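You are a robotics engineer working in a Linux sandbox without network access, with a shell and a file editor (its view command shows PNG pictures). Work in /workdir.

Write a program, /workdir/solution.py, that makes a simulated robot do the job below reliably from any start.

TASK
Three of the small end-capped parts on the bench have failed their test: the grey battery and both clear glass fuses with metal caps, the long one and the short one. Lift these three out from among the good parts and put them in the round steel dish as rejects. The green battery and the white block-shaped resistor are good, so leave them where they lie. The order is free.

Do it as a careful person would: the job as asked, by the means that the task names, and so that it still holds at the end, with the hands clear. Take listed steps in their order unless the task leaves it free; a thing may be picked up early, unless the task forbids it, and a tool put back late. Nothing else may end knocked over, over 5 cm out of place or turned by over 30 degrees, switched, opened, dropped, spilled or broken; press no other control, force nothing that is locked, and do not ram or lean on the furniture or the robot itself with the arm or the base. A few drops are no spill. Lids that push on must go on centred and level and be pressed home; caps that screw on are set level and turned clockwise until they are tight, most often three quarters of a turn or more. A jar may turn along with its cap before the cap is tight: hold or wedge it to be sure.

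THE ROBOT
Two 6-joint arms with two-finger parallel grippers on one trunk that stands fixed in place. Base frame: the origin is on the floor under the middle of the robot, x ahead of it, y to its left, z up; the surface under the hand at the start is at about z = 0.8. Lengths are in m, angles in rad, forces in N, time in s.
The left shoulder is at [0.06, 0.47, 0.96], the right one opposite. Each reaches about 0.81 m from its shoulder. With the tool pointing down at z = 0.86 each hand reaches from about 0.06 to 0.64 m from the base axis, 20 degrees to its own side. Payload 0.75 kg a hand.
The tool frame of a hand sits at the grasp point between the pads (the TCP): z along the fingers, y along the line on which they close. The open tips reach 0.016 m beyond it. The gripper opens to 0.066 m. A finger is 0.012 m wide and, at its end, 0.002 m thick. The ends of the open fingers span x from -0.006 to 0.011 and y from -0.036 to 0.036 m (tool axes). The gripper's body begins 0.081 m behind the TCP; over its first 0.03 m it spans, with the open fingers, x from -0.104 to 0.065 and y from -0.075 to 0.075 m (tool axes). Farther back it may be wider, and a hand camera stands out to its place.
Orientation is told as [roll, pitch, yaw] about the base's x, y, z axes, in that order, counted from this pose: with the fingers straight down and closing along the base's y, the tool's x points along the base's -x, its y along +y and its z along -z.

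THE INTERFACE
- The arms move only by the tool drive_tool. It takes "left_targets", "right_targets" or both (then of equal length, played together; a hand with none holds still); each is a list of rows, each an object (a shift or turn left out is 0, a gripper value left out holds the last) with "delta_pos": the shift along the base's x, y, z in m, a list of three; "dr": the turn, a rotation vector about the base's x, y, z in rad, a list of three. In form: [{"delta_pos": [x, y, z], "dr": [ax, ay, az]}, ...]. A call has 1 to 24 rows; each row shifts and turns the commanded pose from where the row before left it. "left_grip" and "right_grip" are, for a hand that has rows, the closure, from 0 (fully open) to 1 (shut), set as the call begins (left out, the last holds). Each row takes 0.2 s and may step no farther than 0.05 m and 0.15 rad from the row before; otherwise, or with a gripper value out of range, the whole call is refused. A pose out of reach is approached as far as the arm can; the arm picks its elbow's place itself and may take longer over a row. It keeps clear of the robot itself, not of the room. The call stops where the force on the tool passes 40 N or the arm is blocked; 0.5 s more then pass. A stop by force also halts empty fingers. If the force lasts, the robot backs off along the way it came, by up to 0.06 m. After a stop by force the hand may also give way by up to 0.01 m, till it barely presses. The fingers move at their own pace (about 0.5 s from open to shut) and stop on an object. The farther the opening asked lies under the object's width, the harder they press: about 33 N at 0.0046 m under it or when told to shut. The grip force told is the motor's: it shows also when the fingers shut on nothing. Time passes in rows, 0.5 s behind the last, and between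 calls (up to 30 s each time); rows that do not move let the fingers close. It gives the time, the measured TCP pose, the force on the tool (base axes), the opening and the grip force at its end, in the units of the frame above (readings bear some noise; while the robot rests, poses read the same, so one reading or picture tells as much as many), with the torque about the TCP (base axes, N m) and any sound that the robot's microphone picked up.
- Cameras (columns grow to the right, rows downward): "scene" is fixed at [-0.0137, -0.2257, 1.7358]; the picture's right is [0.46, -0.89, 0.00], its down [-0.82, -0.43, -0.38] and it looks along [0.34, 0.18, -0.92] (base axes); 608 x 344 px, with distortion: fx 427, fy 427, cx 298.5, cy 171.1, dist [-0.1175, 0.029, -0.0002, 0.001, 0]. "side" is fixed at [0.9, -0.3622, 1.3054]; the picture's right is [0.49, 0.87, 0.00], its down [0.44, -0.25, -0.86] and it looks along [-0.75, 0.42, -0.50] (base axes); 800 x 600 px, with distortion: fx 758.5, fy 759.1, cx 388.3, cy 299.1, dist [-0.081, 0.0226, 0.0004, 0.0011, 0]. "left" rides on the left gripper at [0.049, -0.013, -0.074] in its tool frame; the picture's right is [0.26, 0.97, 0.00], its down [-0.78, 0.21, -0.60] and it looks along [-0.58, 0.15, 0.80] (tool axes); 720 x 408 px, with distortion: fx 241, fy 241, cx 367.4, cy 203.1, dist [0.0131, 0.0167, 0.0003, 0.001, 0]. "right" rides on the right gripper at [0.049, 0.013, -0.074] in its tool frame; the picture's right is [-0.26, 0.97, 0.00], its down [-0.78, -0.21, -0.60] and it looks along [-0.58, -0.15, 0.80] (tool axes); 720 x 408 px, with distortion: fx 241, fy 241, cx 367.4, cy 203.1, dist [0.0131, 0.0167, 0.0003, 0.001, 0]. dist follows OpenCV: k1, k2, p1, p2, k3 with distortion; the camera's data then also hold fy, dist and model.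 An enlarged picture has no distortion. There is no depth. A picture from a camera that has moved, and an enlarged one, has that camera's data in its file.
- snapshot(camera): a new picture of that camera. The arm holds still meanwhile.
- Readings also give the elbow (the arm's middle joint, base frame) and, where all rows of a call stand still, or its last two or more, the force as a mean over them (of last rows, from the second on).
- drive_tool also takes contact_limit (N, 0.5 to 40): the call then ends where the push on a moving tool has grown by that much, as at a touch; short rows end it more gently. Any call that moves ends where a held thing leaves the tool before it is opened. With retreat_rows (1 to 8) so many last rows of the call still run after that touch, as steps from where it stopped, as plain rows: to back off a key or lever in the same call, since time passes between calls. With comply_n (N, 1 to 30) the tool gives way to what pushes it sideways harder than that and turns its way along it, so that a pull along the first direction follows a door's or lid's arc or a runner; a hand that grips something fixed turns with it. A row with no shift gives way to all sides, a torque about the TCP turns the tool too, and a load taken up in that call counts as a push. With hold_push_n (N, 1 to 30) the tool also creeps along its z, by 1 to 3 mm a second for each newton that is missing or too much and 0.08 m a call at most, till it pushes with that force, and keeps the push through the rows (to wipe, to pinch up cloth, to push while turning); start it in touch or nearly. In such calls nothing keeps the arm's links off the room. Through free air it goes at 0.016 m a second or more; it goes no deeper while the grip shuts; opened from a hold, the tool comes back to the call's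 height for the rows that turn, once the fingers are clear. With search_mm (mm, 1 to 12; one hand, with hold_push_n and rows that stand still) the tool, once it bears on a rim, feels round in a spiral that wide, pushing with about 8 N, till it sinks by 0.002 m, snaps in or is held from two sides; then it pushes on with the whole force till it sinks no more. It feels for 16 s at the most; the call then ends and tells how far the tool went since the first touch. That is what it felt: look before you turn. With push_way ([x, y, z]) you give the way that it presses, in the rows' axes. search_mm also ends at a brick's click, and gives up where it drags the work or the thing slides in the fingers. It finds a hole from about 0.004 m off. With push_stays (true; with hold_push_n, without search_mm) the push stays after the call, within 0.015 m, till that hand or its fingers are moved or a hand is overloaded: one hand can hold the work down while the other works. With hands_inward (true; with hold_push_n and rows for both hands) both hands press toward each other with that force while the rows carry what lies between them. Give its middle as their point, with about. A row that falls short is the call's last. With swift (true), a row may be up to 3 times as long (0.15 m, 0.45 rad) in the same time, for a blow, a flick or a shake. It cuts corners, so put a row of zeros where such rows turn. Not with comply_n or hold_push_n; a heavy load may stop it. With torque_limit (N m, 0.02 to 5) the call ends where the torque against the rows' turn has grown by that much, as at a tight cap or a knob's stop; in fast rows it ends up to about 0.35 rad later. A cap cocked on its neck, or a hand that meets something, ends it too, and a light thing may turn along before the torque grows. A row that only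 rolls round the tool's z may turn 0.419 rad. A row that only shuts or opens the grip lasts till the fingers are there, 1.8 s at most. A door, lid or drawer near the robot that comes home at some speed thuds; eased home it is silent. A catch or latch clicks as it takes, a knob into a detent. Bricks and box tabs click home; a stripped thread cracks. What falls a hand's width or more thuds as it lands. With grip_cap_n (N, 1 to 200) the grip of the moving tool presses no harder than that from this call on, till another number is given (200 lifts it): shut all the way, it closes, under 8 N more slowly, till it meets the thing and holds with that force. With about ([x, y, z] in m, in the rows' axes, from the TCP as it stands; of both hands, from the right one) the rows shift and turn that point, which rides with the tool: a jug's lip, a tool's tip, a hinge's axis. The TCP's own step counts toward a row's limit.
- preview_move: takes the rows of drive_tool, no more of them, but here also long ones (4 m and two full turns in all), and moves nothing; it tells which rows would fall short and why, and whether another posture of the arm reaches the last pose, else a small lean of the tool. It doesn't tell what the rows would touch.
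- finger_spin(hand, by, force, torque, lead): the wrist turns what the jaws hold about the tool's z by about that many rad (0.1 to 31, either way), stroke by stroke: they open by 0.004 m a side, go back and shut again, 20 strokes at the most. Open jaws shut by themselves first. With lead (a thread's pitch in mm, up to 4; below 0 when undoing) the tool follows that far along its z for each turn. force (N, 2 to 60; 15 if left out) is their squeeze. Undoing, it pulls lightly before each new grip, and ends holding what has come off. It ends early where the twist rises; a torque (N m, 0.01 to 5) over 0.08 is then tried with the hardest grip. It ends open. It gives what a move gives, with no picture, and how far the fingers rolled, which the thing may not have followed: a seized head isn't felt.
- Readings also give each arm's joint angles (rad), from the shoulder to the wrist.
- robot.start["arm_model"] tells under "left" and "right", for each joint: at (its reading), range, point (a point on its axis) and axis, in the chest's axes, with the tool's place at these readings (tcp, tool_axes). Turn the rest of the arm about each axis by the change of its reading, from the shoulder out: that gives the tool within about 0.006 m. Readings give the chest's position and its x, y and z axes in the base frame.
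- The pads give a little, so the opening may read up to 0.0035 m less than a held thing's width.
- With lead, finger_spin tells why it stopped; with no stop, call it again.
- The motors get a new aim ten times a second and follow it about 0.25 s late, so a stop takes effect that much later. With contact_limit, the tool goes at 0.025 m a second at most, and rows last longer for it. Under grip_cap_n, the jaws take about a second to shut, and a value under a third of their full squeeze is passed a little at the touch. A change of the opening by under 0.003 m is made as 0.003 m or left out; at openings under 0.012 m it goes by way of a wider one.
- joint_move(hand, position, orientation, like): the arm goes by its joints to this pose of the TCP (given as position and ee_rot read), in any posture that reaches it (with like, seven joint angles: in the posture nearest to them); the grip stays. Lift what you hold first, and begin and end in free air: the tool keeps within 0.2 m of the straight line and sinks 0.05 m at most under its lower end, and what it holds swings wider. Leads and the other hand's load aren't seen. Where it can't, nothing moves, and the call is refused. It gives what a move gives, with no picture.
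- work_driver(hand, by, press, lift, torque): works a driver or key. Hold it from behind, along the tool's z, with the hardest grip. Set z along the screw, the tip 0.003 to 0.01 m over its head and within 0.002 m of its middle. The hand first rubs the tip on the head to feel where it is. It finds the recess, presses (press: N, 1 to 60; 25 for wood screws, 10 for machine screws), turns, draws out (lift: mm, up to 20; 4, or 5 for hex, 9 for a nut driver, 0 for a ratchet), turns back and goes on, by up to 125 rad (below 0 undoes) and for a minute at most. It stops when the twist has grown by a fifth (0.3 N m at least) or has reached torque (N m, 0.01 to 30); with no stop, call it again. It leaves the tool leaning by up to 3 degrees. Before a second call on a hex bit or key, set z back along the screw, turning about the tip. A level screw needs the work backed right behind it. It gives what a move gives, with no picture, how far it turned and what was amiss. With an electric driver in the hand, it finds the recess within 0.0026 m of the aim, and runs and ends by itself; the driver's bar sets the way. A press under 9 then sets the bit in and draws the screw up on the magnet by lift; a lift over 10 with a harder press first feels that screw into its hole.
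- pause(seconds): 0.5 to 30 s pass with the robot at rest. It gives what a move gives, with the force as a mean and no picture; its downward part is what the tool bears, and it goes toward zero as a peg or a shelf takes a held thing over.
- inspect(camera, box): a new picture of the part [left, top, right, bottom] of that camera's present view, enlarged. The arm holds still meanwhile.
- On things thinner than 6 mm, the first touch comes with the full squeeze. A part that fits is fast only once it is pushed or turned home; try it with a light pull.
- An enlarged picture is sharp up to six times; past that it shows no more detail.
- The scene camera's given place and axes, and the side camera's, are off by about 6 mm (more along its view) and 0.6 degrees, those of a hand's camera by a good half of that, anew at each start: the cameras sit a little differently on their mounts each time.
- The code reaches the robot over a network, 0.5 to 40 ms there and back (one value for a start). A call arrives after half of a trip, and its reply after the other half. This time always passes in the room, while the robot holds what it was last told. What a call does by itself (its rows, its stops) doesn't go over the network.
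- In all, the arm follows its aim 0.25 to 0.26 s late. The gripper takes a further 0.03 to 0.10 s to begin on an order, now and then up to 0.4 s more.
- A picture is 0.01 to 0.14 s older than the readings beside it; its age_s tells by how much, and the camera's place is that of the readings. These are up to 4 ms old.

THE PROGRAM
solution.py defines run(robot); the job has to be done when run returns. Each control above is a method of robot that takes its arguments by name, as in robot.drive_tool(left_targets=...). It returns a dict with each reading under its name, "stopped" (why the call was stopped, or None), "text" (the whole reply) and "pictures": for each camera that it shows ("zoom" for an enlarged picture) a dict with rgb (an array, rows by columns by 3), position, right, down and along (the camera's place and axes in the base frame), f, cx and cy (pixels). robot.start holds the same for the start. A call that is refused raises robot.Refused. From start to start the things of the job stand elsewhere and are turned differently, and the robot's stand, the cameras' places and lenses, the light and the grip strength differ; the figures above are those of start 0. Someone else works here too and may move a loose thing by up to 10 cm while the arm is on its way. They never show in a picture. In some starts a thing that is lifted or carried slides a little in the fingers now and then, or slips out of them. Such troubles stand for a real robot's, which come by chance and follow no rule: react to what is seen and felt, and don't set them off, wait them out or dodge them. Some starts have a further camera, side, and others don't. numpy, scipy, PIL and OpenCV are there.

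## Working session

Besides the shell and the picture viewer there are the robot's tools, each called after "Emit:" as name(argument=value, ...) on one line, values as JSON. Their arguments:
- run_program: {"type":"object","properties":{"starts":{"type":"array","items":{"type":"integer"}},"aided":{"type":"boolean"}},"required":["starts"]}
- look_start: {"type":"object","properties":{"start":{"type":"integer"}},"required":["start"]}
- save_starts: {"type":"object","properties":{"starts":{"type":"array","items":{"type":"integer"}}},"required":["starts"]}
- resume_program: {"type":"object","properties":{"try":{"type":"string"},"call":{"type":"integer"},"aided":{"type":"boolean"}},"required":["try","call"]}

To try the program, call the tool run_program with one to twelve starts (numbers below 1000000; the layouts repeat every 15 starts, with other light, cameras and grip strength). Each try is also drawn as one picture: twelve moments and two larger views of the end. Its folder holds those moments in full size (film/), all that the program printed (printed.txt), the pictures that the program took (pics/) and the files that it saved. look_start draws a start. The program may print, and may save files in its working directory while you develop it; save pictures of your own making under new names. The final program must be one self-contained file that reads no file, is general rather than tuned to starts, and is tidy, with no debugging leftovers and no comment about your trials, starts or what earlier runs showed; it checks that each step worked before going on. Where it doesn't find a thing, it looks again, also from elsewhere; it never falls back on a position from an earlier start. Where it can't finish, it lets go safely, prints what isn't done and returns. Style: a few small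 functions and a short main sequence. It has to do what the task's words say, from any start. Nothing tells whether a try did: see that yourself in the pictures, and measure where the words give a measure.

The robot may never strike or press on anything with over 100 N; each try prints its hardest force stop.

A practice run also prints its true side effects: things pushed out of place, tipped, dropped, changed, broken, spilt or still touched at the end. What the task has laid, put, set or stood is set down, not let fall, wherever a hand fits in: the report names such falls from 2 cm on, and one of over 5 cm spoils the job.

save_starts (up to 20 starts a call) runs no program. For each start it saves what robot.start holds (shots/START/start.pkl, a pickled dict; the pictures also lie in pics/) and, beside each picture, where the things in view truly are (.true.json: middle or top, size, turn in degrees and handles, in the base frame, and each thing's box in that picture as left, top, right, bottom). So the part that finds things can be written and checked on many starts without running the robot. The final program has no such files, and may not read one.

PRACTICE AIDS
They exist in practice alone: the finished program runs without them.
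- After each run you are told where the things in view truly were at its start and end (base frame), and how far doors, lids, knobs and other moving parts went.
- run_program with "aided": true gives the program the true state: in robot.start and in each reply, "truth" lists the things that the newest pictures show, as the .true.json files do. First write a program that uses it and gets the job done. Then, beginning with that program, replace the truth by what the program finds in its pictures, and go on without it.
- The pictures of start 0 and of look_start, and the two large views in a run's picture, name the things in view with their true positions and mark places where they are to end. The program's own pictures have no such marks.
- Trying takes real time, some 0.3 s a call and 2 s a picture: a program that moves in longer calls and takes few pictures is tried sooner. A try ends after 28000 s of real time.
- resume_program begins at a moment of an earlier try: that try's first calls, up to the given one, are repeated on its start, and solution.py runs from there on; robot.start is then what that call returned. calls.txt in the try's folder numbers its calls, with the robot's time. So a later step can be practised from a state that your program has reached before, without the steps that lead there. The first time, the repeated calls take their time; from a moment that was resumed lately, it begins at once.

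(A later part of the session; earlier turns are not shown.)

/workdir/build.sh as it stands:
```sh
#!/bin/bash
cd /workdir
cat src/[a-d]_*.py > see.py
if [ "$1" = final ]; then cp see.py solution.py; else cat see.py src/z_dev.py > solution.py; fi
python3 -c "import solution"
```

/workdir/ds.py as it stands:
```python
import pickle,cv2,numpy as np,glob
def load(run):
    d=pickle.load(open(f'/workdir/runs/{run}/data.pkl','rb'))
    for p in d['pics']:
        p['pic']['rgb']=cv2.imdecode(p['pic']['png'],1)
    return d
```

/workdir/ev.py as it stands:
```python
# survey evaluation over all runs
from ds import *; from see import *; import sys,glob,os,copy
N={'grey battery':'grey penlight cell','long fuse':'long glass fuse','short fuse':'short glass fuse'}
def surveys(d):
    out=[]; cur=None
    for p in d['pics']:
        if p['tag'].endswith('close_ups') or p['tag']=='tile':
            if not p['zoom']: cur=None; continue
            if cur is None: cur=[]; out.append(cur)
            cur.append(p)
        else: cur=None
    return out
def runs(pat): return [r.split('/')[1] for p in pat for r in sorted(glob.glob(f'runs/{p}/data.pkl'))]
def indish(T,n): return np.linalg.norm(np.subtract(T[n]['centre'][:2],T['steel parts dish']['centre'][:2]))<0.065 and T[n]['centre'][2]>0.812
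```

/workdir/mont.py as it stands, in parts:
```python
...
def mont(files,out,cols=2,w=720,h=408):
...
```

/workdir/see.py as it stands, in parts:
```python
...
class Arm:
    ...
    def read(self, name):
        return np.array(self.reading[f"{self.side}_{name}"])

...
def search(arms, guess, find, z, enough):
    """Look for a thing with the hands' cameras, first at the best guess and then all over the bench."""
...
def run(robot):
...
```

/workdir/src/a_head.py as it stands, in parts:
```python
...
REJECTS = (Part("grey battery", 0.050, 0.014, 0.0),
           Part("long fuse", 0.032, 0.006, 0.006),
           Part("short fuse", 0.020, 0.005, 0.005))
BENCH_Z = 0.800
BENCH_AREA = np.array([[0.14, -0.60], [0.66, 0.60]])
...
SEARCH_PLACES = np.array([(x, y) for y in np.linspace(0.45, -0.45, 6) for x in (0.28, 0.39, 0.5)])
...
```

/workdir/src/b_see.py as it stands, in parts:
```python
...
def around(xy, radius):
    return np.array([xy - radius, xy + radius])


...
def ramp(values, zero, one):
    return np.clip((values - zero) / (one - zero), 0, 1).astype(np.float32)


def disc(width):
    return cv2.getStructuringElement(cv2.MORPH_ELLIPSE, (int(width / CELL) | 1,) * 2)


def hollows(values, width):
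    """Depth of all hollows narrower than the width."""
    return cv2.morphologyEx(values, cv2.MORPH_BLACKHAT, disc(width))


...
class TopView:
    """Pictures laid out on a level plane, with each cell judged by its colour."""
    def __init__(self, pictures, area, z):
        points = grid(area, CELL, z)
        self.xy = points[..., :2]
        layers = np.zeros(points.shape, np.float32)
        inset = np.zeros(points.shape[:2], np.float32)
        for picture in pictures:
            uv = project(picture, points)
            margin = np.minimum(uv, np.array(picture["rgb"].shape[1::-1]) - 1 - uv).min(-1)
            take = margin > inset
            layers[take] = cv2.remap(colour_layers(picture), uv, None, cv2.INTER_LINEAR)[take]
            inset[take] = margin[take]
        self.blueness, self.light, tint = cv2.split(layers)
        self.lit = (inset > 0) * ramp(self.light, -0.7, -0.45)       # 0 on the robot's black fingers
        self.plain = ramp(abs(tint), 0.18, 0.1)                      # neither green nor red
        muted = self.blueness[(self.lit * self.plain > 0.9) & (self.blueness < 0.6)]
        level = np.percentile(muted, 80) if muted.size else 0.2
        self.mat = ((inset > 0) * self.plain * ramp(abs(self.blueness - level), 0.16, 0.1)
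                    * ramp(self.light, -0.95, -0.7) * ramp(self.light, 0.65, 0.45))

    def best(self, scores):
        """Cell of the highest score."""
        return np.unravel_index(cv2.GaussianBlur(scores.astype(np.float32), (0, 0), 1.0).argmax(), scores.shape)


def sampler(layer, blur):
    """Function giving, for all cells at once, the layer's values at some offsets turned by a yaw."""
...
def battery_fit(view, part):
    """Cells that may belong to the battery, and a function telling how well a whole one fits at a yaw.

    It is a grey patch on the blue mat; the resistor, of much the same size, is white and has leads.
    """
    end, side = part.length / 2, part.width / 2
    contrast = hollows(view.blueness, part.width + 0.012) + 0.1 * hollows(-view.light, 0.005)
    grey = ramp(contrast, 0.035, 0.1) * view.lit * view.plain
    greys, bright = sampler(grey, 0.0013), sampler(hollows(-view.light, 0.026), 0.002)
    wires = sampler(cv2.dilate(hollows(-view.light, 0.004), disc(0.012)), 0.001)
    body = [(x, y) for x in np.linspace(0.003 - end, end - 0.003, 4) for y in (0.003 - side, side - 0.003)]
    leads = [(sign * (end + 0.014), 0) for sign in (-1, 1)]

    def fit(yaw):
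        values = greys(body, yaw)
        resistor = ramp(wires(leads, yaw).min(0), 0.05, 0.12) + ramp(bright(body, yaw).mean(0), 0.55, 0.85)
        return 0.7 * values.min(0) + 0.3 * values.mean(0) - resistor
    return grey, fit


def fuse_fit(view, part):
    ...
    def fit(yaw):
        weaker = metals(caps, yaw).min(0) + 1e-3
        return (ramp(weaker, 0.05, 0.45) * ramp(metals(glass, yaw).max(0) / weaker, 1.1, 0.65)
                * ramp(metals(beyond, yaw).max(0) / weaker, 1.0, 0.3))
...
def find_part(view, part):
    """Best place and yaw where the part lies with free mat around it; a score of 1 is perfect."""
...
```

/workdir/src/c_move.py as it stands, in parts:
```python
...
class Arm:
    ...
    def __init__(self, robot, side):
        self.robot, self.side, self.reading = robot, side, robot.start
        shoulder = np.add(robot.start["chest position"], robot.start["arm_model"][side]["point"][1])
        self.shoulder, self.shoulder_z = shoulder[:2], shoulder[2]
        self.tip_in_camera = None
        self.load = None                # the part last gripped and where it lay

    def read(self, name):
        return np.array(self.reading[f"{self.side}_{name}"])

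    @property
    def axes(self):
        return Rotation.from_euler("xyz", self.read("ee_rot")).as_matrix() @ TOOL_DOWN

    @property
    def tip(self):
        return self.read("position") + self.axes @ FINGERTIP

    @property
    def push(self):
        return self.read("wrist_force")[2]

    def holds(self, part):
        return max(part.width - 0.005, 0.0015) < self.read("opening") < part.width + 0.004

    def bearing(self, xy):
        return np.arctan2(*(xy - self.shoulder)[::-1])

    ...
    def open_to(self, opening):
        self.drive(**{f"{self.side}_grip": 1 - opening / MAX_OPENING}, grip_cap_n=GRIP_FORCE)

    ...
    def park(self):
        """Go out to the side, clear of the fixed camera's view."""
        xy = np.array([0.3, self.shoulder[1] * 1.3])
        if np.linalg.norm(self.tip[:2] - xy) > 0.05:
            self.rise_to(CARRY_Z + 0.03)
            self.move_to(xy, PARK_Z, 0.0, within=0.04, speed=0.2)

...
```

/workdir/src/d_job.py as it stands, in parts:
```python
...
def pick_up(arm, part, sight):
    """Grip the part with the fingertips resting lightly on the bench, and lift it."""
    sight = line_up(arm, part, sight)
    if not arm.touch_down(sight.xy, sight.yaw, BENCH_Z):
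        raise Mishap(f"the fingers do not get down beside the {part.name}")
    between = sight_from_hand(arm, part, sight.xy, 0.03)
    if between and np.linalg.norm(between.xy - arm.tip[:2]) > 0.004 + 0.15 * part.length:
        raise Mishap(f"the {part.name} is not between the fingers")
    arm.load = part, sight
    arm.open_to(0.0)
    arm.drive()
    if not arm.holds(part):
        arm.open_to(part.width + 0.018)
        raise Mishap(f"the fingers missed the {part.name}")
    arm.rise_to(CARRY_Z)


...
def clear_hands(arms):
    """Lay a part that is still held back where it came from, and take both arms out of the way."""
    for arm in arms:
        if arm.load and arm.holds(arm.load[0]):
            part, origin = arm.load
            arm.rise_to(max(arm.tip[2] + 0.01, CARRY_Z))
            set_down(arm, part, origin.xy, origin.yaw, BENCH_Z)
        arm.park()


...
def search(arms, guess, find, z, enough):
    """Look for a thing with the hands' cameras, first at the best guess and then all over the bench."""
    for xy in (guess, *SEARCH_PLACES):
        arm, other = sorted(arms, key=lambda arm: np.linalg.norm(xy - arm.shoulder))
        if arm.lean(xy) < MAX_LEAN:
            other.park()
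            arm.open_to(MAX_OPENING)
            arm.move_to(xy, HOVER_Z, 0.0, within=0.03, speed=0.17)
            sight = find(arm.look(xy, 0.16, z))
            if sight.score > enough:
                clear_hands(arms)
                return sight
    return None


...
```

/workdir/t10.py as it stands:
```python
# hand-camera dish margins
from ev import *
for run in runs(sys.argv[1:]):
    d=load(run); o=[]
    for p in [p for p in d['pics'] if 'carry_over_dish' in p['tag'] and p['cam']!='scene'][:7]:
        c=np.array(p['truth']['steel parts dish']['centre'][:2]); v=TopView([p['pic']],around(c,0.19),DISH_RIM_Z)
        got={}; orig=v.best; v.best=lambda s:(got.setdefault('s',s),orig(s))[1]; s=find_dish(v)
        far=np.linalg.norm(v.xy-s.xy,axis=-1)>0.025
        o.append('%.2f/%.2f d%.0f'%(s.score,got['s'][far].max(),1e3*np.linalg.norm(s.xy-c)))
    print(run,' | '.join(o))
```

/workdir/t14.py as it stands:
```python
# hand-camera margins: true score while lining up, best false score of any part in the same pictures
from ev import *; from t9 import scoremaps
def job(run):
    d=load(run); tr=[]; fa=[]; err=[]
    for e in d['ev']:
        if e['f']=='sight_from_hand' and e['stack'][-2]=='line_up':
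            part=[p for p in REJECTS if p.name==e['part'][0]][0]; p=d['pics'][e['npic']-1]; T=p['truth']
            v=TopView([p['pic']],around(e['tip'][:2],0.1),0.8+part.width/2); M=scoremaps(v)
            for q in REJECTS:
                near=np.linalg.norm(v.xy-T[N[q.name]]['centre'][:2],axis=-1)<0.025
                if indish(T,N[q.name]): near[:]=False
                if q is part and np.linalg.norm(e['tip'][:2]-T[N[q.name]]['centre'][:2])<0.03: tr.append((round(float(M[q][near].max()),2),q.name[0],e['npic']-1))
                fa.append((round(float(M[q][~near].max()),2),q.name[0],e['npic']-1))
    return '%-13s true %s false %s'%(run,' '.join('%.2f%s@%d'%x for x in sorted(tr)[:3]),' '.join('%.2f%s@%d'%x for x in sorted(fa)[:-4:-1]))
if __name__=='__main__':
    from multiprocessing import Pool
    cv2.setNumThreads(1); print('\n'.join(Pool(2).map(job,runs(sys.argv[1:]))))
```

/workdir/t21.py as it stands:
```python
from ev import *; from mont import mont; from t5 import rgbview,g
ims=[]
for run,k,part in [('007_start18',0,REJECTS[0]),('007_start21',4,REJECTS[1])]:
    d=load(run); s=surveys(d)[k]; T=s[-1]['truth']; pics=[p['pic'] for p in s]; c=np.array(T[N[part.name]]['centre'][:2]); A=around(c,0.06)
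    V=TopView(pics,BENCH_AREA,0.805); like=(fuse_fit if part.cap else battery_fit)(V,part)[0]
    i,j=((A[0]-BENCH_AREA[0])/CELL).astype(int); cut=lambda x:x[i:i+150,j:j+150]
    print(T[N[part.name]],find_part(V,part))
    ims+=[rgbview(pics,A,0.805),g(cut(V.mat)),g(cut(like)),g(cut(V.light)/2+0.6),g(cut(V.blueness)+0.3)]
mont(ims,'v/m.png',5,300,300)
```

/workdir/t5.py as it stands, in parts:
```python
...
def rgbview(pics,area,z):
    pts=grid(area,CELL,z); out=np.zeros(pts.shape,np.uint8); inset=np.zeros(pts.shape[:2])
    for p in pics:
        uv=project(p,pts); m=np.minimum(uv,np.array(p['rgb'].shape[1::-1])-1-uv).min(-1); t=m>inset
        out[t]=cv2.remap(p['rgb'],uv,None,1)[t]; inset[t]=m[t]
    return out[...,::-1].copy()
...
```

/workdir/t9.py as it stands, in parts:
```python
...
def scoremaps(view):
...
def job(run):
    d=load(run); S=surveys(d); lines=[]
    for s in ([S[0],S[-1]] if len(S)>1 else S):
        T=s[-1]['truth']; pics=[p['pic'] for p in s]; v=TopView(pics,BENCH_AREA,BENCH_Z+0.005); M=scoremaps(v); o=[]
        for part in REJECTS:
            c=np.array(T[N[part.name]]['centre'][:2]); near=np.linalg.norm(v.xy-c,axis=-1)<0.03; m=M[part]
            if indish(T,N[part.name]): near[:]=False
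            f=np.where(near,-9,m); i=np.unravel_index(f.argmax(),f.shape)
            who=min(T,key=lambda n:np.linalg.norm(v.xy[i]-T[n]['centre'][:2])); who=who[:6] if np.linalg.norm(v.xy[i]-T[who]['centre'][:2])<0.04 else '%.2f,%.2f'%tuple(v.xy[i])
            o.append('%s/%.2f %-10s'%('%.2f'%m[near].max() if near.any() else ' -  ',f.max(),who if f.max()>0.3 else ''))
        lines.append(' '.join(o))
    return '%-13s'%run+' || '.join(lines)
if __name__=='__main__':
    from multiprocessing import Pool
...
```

View /workdir/v/m.png

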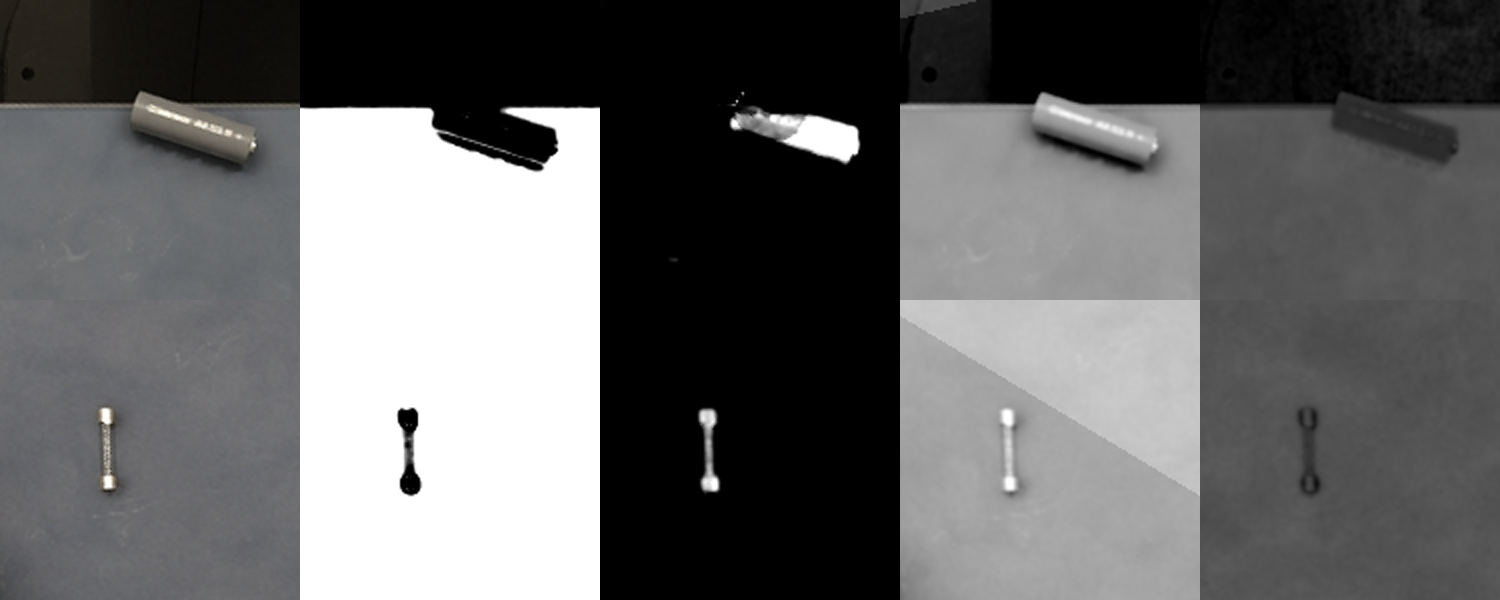

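```bash
cd /workdir && cp -r src src_v2 && python3 - <<'E'
p='src/b_see.py'; s=open(p).read()
s=s.replace("""    contrast = hollows(view.blueness, part.width + 0.012) + 0.1 * hollows(-view.light, 0.005)
""","""    contrast = hollows(view.blueness + 1 - view.lit, part.width + 0.012) + 0.1 * hollows(-view.light, 0.005)
""") if 0 else s
s=s.replace("""        self.mat = ((inset > 0) * self.plain * ramp(abs(self.blueness - level), 0.16, 0.1)
                    * ramp(self.light, -0.95, -0.7) * ramp(self.light, 0.65, 0.45))
""","""        self.mat = ((inset > 0) * self.plain * ramp(abs(self.blueness - level), 0.16, 0.1)
                    * ramp(self.light, -0.95, -0.7) * ramp(self.light, 0.65, 0.45))
        self.blueness += (level - self.blueness) * (1 - self.lit)    # the colour of dark cells tells nothing
""")
s=s.replace("ramp(metals(glass, yaw).max(0) / weaker, 1.1, 0.65)","ramp(metals(glass, yaw).max(0) / weaker, 1.25, 0.75)")
open(p,'w').write(s)
E
./build.sh; python3 t21.py; cat > t22.py <<'E'
# compact margins over all surveys
from t9 import *
def job(run):
    d=load(run); S=surveys(d); out=[]
    for k,s in enumerate(S):
        if k not in (0,len(S)-1) and not (run=='007_start21' and k==4): continue
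        T=s[-1]['truth']; v=TopView([p['pic'] for p in s],BENCH_AREA,BENCH_Z+0.005); M=scoremaps(v)
        for part in REJECTS:
            c=np.array(T[N[part.name]]['centre'][:2]); near=np.linalg.norm(v.xy-c,axis=-1)<0.035; m=M[part]
            if indish(T,N[part.name]): near[:]=False
            f=np.where(near,-9,m); i=np.unravel_index(f.argmax(),f.shape)
            who=min(T,key=lambda n:np.linalg.norm(v.xy[i]-T[n]['centre'][:2])); who=who[:6] if np.linalg.norm(v.xy[i]-T[who]['centre'][:2])<0.04 else '%.2f,%.2f'%tuple(v.xy[i])
            out.append((part.name,m[near].max() if near.any() else 9,f.max(),who,'%s/%d'%(run.replace('_start',':'),k)))
    return out
if __name__=='__main__':
    from multiprocessing import Pool
    cv2.setNumThreads(1); R=sum(Pool(2).map(job,runs(sys.argv[1:])),[])
    for part in REJECTS:
        r=[x for x in R if x[0]==part.name]
        print(part.name,'true',' '.join('%.2f %s'%(x[1],x[4]) for x in sorted(r,key=lambda x:x[1])[:5])); print('   false',' | '.join('%.2f %s %s'%(x[2],x[3],x[4]) for x in sorted(r,key=lambda x:-x[2])[:6]))
E
time python3 t22.py '004*' '005*' '006*' '007*'
```

```text
{'name': 'grey penlight cell', 'centre': [0.262, -0.041, 0.807], 'size': [0.05, 0.014, 0.014], 'yaw': 72.0, 'tilt': 0, 'foot_top_z': [0.8, 0.814]} Sight(xy=array([0.3616, 0.0448]), yaw=np.float64(1.0471975511965976), score=np.float32(0.20924786))
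{'name': 'long glass fuse', 'centre': [0.315, 0.011, 0.803], 'size': [0.032, 0.006, 0.006], 'yaw': -178.0, 'tilt': 65, 'foot_top_z': [0.799, 0.807]} Sight(xy=array([ 0.3144, -0.0064]), yaw=np.float64(0.0), score=np.float32(0.5779814))
grey battery true 0.05 007:18/0 0.91 007:24/0 0.93 005:7/0 0.94 004:5/0 0.94 006:10/0
   false 0.43 cement 004:0/0 | 0.41 cement 004:0/3 | 0.35 0.48,-0.17 005:2/4 | 0.35 0.48,-0.17 005:2/0 | 0.31 0.54,-0.15 004:3/13 | 0.30 cement 006:13/3
long fuse true 0.58 007:21/4 0.70 005:7/0 0.73 006:10/0 0.73 007:10/0 0.76 007:18/0
   false 0.22 switch 004:3/13 | 0.22 0.66,0.15 004:3/0 | 0.12 0.64,0.17 007:16/3 | 0.12 0.64,0.17 007:16/0 | 0.04 0.64,0.32 006:19/4 | 0.03 0.55,0.24 004:6/5
short fuse true 0.70 007:20/0 0.71 007:21/0 0.76 007:18/0 0.78 007:16/0 0.79 006:11/0
   false 0.32 0.60,-0.54 004:3/13 | 0.30 0.60,-0.54 004:3/0 | 0.22 0.59,-0.52 005:8/0 | 0.20 0.59,-0.52 005:8/3 | 0.13 0.54,-0.48 006:14/0 | 0.11 0.59,-0.49 006:12/0
real	1m49.695s
user	3m3.194s
sys	0m28.128s
```

View /workdir/v/m.png

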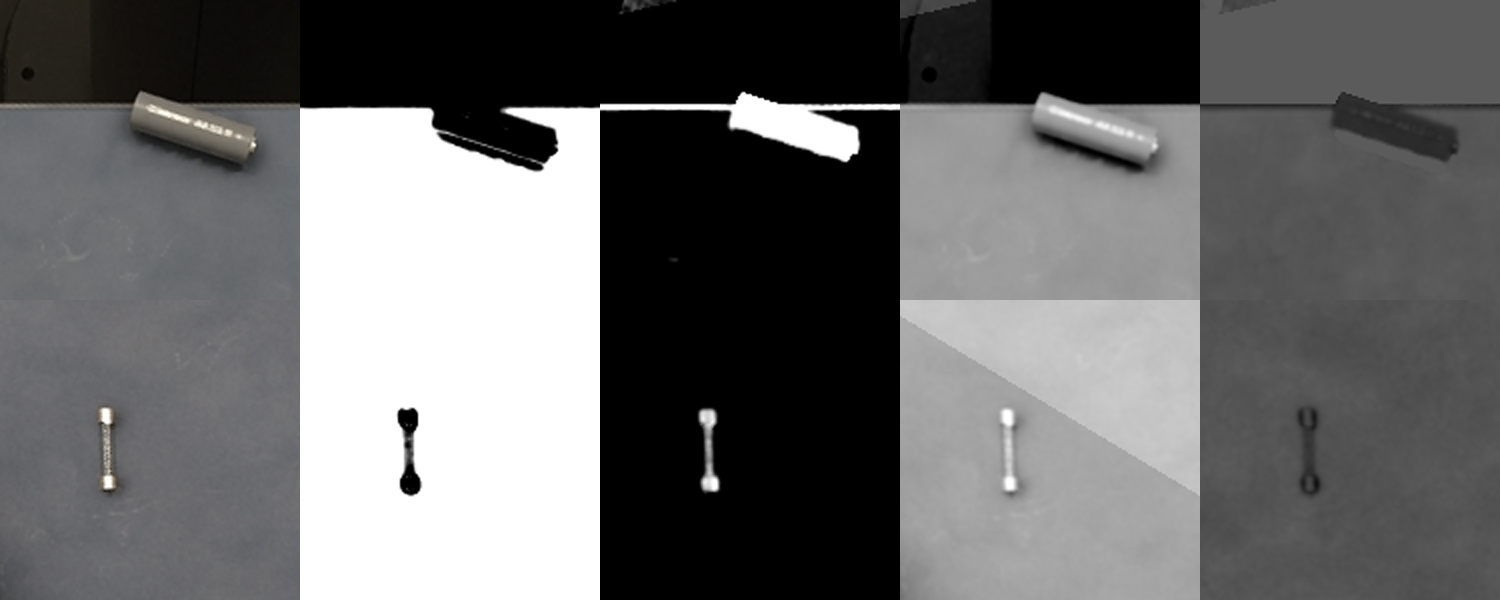

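```bash
cd /workdir && python3 - <<'E'
p='src/b_see.py'; s=open(p).read()
s=s.replace("""    greys, bright = sampler(grey, 0.0013), sampler(hollows(-view.light, 0.026), 0.002)
""","""    greys, bright = sampler(grey, 0.0013), sampler(hollows(-np.maximum(view.light, -0.2), 0.026), 0.002)
""")
open(p,'w').write(s)
E
./build.sh; python3 - <<'E'
import sys; sys.path.insert(0,'/workdir')
from ev import *
d=load('007_start18'); s=surveys(d)[0]; pics=[p['pic'] for p in s]; c=np.array([0.255,-0.025])
V=TopView(pics,around(c,0.09),0.805); part=REJECTS[0]
end,side=0.025,0.007
grey,fit=battery_fit(V,part); yaw=np.radians(72); F=fit(yaw)
G=sampler(grey,0.0013)([(x, y) for x in np.linspace(0.003 - end, end - 0.003, 4) for y in (0.003 - side, side - 0.003)],yaw).min(0)
i=V.best(G); print(V.xy[i],G[i],F[i])
body = [(x, y) for x in np.linspace(0.003 - end, end - 0.003, 4) for y in (0.003 - side, side - 0.003)]
print('bright',sampler(hollows(-np.maximum(V.light, -0.2), 0.026), 0.002)(body,yaw).mean(0)[i],'wires',sampler(cv2.dilate(hollows(-V.light, 0.004), disc(0.012)), 0.001)([(0.039,0),(-0.039,0)],yaw)[:,i[0],i[1]])
print(find_part(V,part))
E
```

```text
[ 0.2522 -0.0238] 0.9667761 0.9718008
bright 0.24021202 wires [0.01174763 0.07898564]
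Sight(xy=array([ 0.253 , -0.0246]), yaw=np.float64(1.2566370614359172), score=np.float32(0.62830424))
```

```bash
cd /workdir && python3 t22.py '004*' '005*' '006*' '007*'; python3 t14.py '006*' '007*' '004_start5' '005_start[18]'; python3 t10.py '007*' '006_start19'
```

```text
grey battery true 0.64 007:18/0 0.91 007:24/0 0.93 005:7/0 0.94 004:5/0 0.94 006:10/0
   false 0.43 cement 004:0/0 | 0.41 0.61,0.05 006:10/5 | 0.41 0.61,0.05 007:10/4 | 0.41 cement 004:0/3 | 0.41 0.61,0.05 006:10/0 | 0.41 0.61,0.05 007:10/0
long fuse true 0.58 007:21/4 0.70 005:7/0 0.73 006:10/0 0.73 007:10/0 0.76 007:18/0
   false 0.22 switch 004:3/13 | 0.22 0.66,0.15 004:3/0 | 0.12 0.64,0.17 007:16/3 | 0.12 0.64,0.17 007:16/0 | 0.04 0.64,0.32 006:19/4 | 0.03 0.55,0.24 004:6/5
short fuse true 0.70 007:20/0 0.71 007:21/0 0.76 007:18/0 0.78 007:16/0 0.79 006:11/0
   false 0.32 0.60,-0.54 004:3/13 | 0.30 0.60,-0.54 004:3/0 | 0.22 0.59,-0.52 005:8/0 | 0.20 0.59,-0.52 005:8/3 | 0.13 0.54,-0.48 006:14/0 | 0.11 0.59,-0.49 006:12/0
006_start10   true 0.60l@70 0.62l@50 0.75l@52 false 0.11g@71 0.11g@53 0.10g@69
006_start11   true 0.94g@18 0.96g@17 0.97l@37 false 0.12g@37 0.11g@36 0.11g@35
006_start12   true 0.79s@77 0.81s@78 0.97g@38 false 0.10g@59 0.10g@58 0.10g@57
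006_start13   true 0.96g@19 0.97g@16 0.97g@17 false 0.12g@39 0.12g@16 0.11g@57
006_start14   true 0.91g@38 0.92s@78 0.93g@37 false 0.10g@59 0.10g@58 0.09s@77
006_start19   true 0.89g@38 0.90s@77 0.92l@56 false 0.56g@36 0.42g@35 0.15g@38
007_start10   true 0.91s@73 0.96s@72 0.98g@18 false 0.11g@56 0.11g@55 0.11g@53
007_start12   true 0.98g@18 0.98g@19 0.98g@20 false 0.20s@19 0.10g@40 0.10g@38
007_start16   true 0.79l@37 0.79l@39 0.83l@36 false 0.16g@19 0.16g@16 0.15g@18
007_start17   true 0.93l@37 0.95g@18 0.96g@17 false 0.11g@37 0.10g@39 0.10g@38
007_start18   true 0.84g@62 0.85g@64 0.86g@61 false 0.10g@16 0.10g@14 0.09g@17
007_start20   true 0.72l@71 0.74l@72 0.80l@73 false 0.14g@17 0.11g@74 0.11g@73
007_start21   true 0.97g@17 0.97g@32 0.98g@14 false 0.11g@53 0.11g@17 0.10g@90
007_start24   true 0.61g@19 0.78g@18 0.80s@59 false 0.25g@56 0.10g@38 0.10g@37
004_start5    true 0.83l@19 0.85l@18 0.87l@20 false 0.74g@120 0.54g@121 0.53g@122
005_start1    true 0.78l@56 0.82l@38 0.89l@57 false 0.45g@17 0.15g@19 0.14g@18
005_start8    true 0.72s@53 0.74s@55 0.80s@54 false 0.11g@37 0.11g@17 0.10g@36
007_start10 0.56/0.17 d6 | 0.54/0.19 d6 | 0.54/0.18 d6
007_start12 0.52/0.16 d9 | 0.45/0.17 d10 | 0.42/0.14 d11
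007_start16 0.47/0.14 d1 | 0.49/0.12 d1 | 0.46/0.13 d1
007_start17 0.48/0.15 d16 | 0.43/0.17 d16 | 0.45/0.14 d16 | 0.48/0.16 d16 | 0.47/0.16 d20 | 0.47/0.15 d18
007_start18 0.51/0.11 d7 | 0.49/0.11 d8 | 0.50/0.14 d6
007_start20 0.59/0.19 d11 | 0.55/0.20 d10 | 0.54/0.20 d10
007_start21 0.57/0.20 d1 | 0.59/0.15 d5 | 0.56/0.18 d3 | 0.58/0.12 d7 | 0.58/0.17 d3 | 0.58/0.12 d6
007_start24 0.48/0.10 d6 | 0.49/0.10 d8 | 0.49/0.11 d8
006_start19 0.41/0.19 d17 | 0.37/0.20 d15 | 0.35/0.19 d15
```

```bash
cd /workdir && cat > t23.py <<'E'
from ev import *; from mont import mont; from t5 import rgbview,g; from t9 import scoremaps
ims=[]
for a in sys.argv[1:]:
    run,k=a.split('@'); k=int(k); d=load(run); e=[e for e in d['ev'] if e['f']=='sight_from_hand' and e['npic']-1==k][0]; p=d['pics'][k]; T=p['truth']; A=around(e['tip'][:2],0.1)
    v=TopView([p['pic']],A,0.807); M=scoremaps(v)[REJECTS[0]]; near=np.linalg.norm(v.xy-T[N['grey battery']]['centre'][:2],axis=-1)<0.025
    i=np.unravel_index(np.where(near,-9,M).argmax(),M.shape); im=rgbview([p['pic']],A,0.807); cv2.circle(im,(int(i[1]),int(i[0])),8,(0,255,255),1); ims.append(im)
    print(a,e['part'],v.xy[i],M[i],{n[:6]:t['centre'][:2] for n,t in T.items()})
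mont(ims,'v/m.png',4,375,375)
E
python3 t23.py 006_start19@36 004_start5@120 005_start1@17 007_start24@19
```

```text
006_start19@36 ['grey battery'] [0.37074755 0.30667534] 0.5638694 {'grey p': [0.353, 0.241], 'steel ': [0.342, -0.093], 'long g': [0.349, 0.208], 'short ': [0.379, 0.128], 'green ': [0.29, 0.13], 'cement': [0.393, 0.323]}
004_start5@120 ['grey battery'] [0.46024709 0.05416483] 0.74464476 {'grey p': [0.391, 0.037], 'steel ': [0.407, -0.217], 'long g': [0.426, -0.241], 'short ': [0.389, -0.198], 'green ': [0.458, -0.045], 'cement': [0.464, 0.057]}
005_start1@17 ['grey battery'] [0.49241986 0.41710065] 0.44835272 {'grey p': [0.4, 0.386], 'steel ': [0.431, 0.056], 'long g': [0.355, 0.283], 'short ': [0.419, 0.274], 'green ': [0.452, 0.236], 'cement': [0.504, 0.416]}
007_start24@19 ['grey battery'] [ 0.47890627 -0.04850297] 0.036031228 {'grey p': [0.47, -0.025], 'steel ': [0.423, -0.308], 'long g': [0.42, -0.095], 'short ': [0.486, -0.203], 'green ': [0.405, 0.008], 'cement': [0.318, -0.011]}
```

View /workdir/v/m.png

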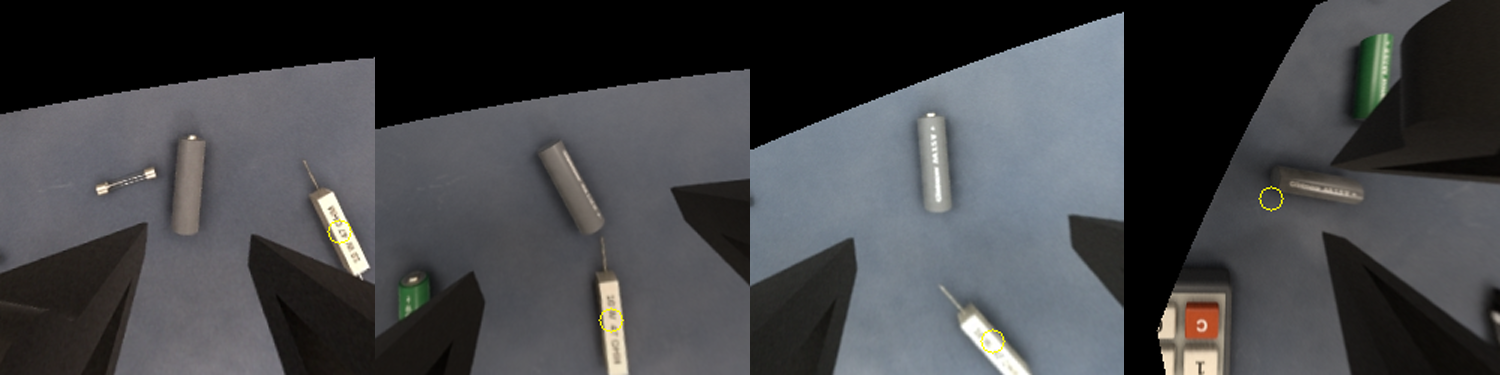

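```bash
cd /workdir && python3 - <<'E'
p='src/b_see.py'; s=open(p).read()
s=s.replace("""    wires = sampler(cv2.dilate(hollows(-view.light, 0.004), disc(0.012)), 0.001)
""","""    no_wire = sampler(ramp(cv2.dilate(hollows(-view.light, 0.004), disc(0.012)), 0.12, 0.05) * view.lit, 0.001)
""")
s=s.replace("resistor = ramp(wires(leads, yaw).min(0), 0.05, 0.12) + ramp(","resistor = 1 - no_wire(leads, yaw).max(0) + ramp(")
open(p,'w').write(s)
p='src/d_job.py'; s=open(p).read()
s=s.replace("for xy in (guess, *SEARCH_PLACES):","for xy in (np.clip(guess, SEARCH_PLACES.min(0), SEARCH_PLACES.max(0)), *SEARCH_PLACES):")
open(p,'w').write(s)
E
./build.sh; python3 t22.py '004*' '005*' '006*' '007*' | head -2; python3 t14.py '004*' '005*' '006*' '007*' | awk '{print $1,$3,$4,$7,$8}' | paste - -
```

```text
grey battery true 0.64 007:18/0 0.91 007:24/0 0.93 005:7/0 0.94 004:5/0 0.94 006:10/0
   false 0.41 0.61,0.05 006:10/5 | 0.41 0.61,0.05 007:10/4 | 0.41 0.61,0.05 006:10/0 | 0.41 0.61,0.05 007:10/0 | 0.35 0.48,-0.17 005:2/4 | 0.35 0.48,-0.17 005:2/0
004_start0 0.80l@44 0.81s@66 0.11g@43 0.11g@42	004_start3 0.89g@18 0.89g@38 0.22l@241 0.17g@38
004_start5 0.83l@19 0.85l@18 0.19g@121 0.16g@120	004_start6 0.96g@40 0.97g@38 0.11g@99 0.11g@80
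005_start1 0.78l@56 0.82l@38 0.18g@17 0.15g@19	005_start2 0.85g@18 0.85g@19 0.10g@41 0.10g@40
005_start4 0.87g@19 0.88s@125 0.21g@16 0.13g@99	005_start7 0.95g@15 0.97g@30 0.13s@15 0.08g@68
005_start8 0.72s@53 0.74s@55 0.11g@37 0.11g@17	005_start9 0.95g@19 0.96g@18 0.11g@38 0.11g@37
006_start10 0.60l@70 0.62l@50 0.11g@71 0.11g@53	006_start11 0.94g@18 0.96g@17 0.12g@37 0.11g@36
006_start12 0.79s@77 0.81s@78 0.10g@59 0.10g@58	006_start13 0.95g@19 0.97g@16 0.12g@39 0.12g@16
006_start14 0.91g@38 0.92s@78 0.10g@59 0.10g@58	006_start19 0.89g@38 0.90s@77 0.19g@35 0.15g@38
007_start10 0.91s@73 0.96s@72 0.11g@55 0.11g@53	007_start12 0.98g@18 0.98g@19 0.20s@19 0.10g@40
007_start16 0.79l@37 0.79l@39 0.16g@19 0.16g@16	007_start17 0.93l@37 0.95g@18 0.11g@37 0.10g@39
007_start18 0.84g@62 0.85g@64 0.10g@16 0.10g@14	007_start20 0.72l@71 0.74l@72 0.14g@17 0.11g@74
007_start21 0.97g@17 0.97g@32 0.11g@53 0.11g@17	007_start24 0.61g@19 0.78g@18 0.25g@56 0.10g@38
```

```bash
cd /workdir && cat > t24.py <<'E'
# what moved around "not where it was seen"
import sys,glob,re,numpy as np
for pat in sys.argv[1:]:
  for f in sorted(glob.glob(f'runs/{pat}/log.txt')):
    T={}; L=open(f).read().split('\n'); last=''; held=False
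    for i,l in enumerate(L):
        m=re.search(r"TRUTH (\w+) .*?(\[.*?\]) (\S+)",l)
        if m:
            n=m.group(1); p=np.array(eval(m.group(2))); nxt=next((x for x in L[i:] if ' #' in x),'')
            if n in T and p[2]<0.825 and T[n][0][2]<0.825 and np.linalg.norm(p-T[n][0])>0.012 and n in('grey','long','short','green','cement','steel'):
                o=sorted((np.linalg.norm(p[:2]-T[k][0][:2]),k) for k in T if k!=n)[0]
                print(f.split('/')[1],l[:6],n,T[n][0][:2],'->',p[:2],'%.0fmm'%(1e3*np.linalg.norm(p-T[n][0])),'yaw',T[n][1],m.group(3),'near %s %.0f'%(o[1],o[0]*1e3),nxt.split()[2] if nxt else '')
            T[n]=(p,m.group(3))
E
python3 t24.py '004*' '005*' '006*' '007*'
```

```text
004_start5  279.0 long [ 0.426 -0.241] -> [ 0.433 -0.252] 13mm yaw 29.0 31.0 near grey 30 set_down/rise_to
005_start1   72.8 long [0.355 0.283] -> [0.327 0.202] 86mm yaw -118.0 -108.0 near short 117 pick_up/line_up
005_start2  135.7 short [0.364 0.128] -> [0.407 0.063] 78mm yaw -148.0 -148.0 near grey 85 pick_up/line_up
005_start4  344.6 grey [ 0.32  -0.107] -> [ 0.333 -0.07 ] 39mm yaw 107.0 124.0 near short 19 clear_hands/carry_to
005_start4  344.6 steel [ 0.342 -0.093] -> [ 0.357 -0.045] 50mm yaw -66.0 -49.0 near short 21 clear_hands/carry_to
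005_start4  344.6 short [ 0.351 -0.065] -> [ 0.357 -0.016] 49mm yaw -68.0 -53.0 near steel 29 clear_hands/carry_to
005_start7   25.6 grey [ 0.337 -0.02 ] -> [0.317 0.037] 60mm yaw -1.0 -21.0 near long 114 pick_up/line_up
006_start10   29.4 grey [ 0.325 -0.013] -> [ 0.29  -0.046] 48mm yaw 22.0 22.0 near long 64 pick_up/line_up
006_start10   30.8 grey [ 0.29  -0.046] -> [ 0.259 -0.08 ] 46mm yaw 22.0 22.0 near long 75 pick_up/line_up
006_start12   28.6 grey [0.329 0.196] -> [0.371 0.231] 55mm yaw -150.0 -149.0 near green 94 pick_up/line_up
006_start14   25.4 grey [0.3   0.398] -> [0.242 0.428] 65mm yaw 27.0 8.0 near cement 117 pick_up/line_up
006_start19   29.7 grey [0.447 0.267] -> [0.402 0.261] 45mm yaw 168.0 168.0 near long 55 pick_up/line_up
006_start19   30.6 grey [0.402 0.261] -> [0.353 0.241] 53mm yaw 168.0 169.0 near long 30 park/rise_to
006_start19   30.6 long [0.37  0.216] -> [0.349 0.208] 22mm yaw -84.0 -80.0 near grey 33 park/rise_to
007_start10   46.1 grey [ 0.327 -0.017] -> [ 0.332 -0.034] 18mm yaw 21.0 26.0 near long 98 pick_up/rise_to
007_start20   27.1 grey [0.366 0.125] -> [0.358 0.059] 66mm yaw 28.0 38.0 near long 95 pick_up/line_up
007_start21  266.1 grey [ 0.413 -0.129] -> [ 0.431 -0.136] 19mm yaw -133.0 -109.0 near steel 45 set_down/open_to
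```

```bash
cd /workdir && python3 - <<'E'
p='src/c_move.py'; s=open(p).read()
a=s.index('    def holds'); b=s.index('    def bearing')
s=s[:a]+'''    @property
    def holding(self):
        return self.load is not None and self.read("opening") > 0.002

'''+s[b:]
s=s.replace("# the part last gripped and where it lay","# the part that the fingers are shut on, and where it lay")
open(p,'w').write(s)
p='src/d_job.py'; s=open(p).read()
s=s.replace('''    if not arm.holds(part):
        arm.open_to(part.width + 0.018)
''','''    if not arm.holding or abs(arm.read("opening") - part.width) > 0.004:
        arm.open_to(part.width + 0.018)
        arm.load = None
''')
s=s.replace('''    if not arm.holds(part):
        raise''','''    if not arm.holding:
        raise''')
s=s.replace('''        if arm.load and arm.holds(arm.load[0]):
''','''        if arm.holding:
''')
s=s.replace('''origin.yaw, BENCH_Z)
        arm.park()''','''origin.yaw, BENCH_Z)
        arm.load = None
        arm.park()''')
open(p,'w').write(s)
E
grep -n "holds\|holding\|\.load" src/[a-d]*.py; ./build.sh; grep -h "move_part/pick_up" runs/00[4-7]*/log.txt | awk '{print $(NF-1)}' | sort | uniq -c | tr '\n' ' '
```

```text
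src/c_move.py:13:        self.load = None                # the part that the fingers are shut on, and where it lay
src/c_move.py:31:    def holding(self):
src/c_move.py:32:        return self.load is not None and self.read("opening") > 0.002
src/d_job.py:38:    arm.load = part, sight
src/d_job.py:41:    if not arm.holding or abs(arm.read("opening") - part.width) > 0.004:
src/d_job.py:43:        arm.load = None
src/d_job.py:55:    if not arm.holding:
src/d_job.py:68:    arm.load = None
src/d_job.py:89:        if arm.holding:
src/d_job.py:90:            part, origin = arm.load
src/d_job.py:93:        arm.load = None
      1 0.0       6 0.0046      12 0.0048       3 0.0049      18 0.005      14 0.0051       1 0.0129       4 0.013       5 0.0131      15 0.0132       6 0.0133       1 0.0319 
```

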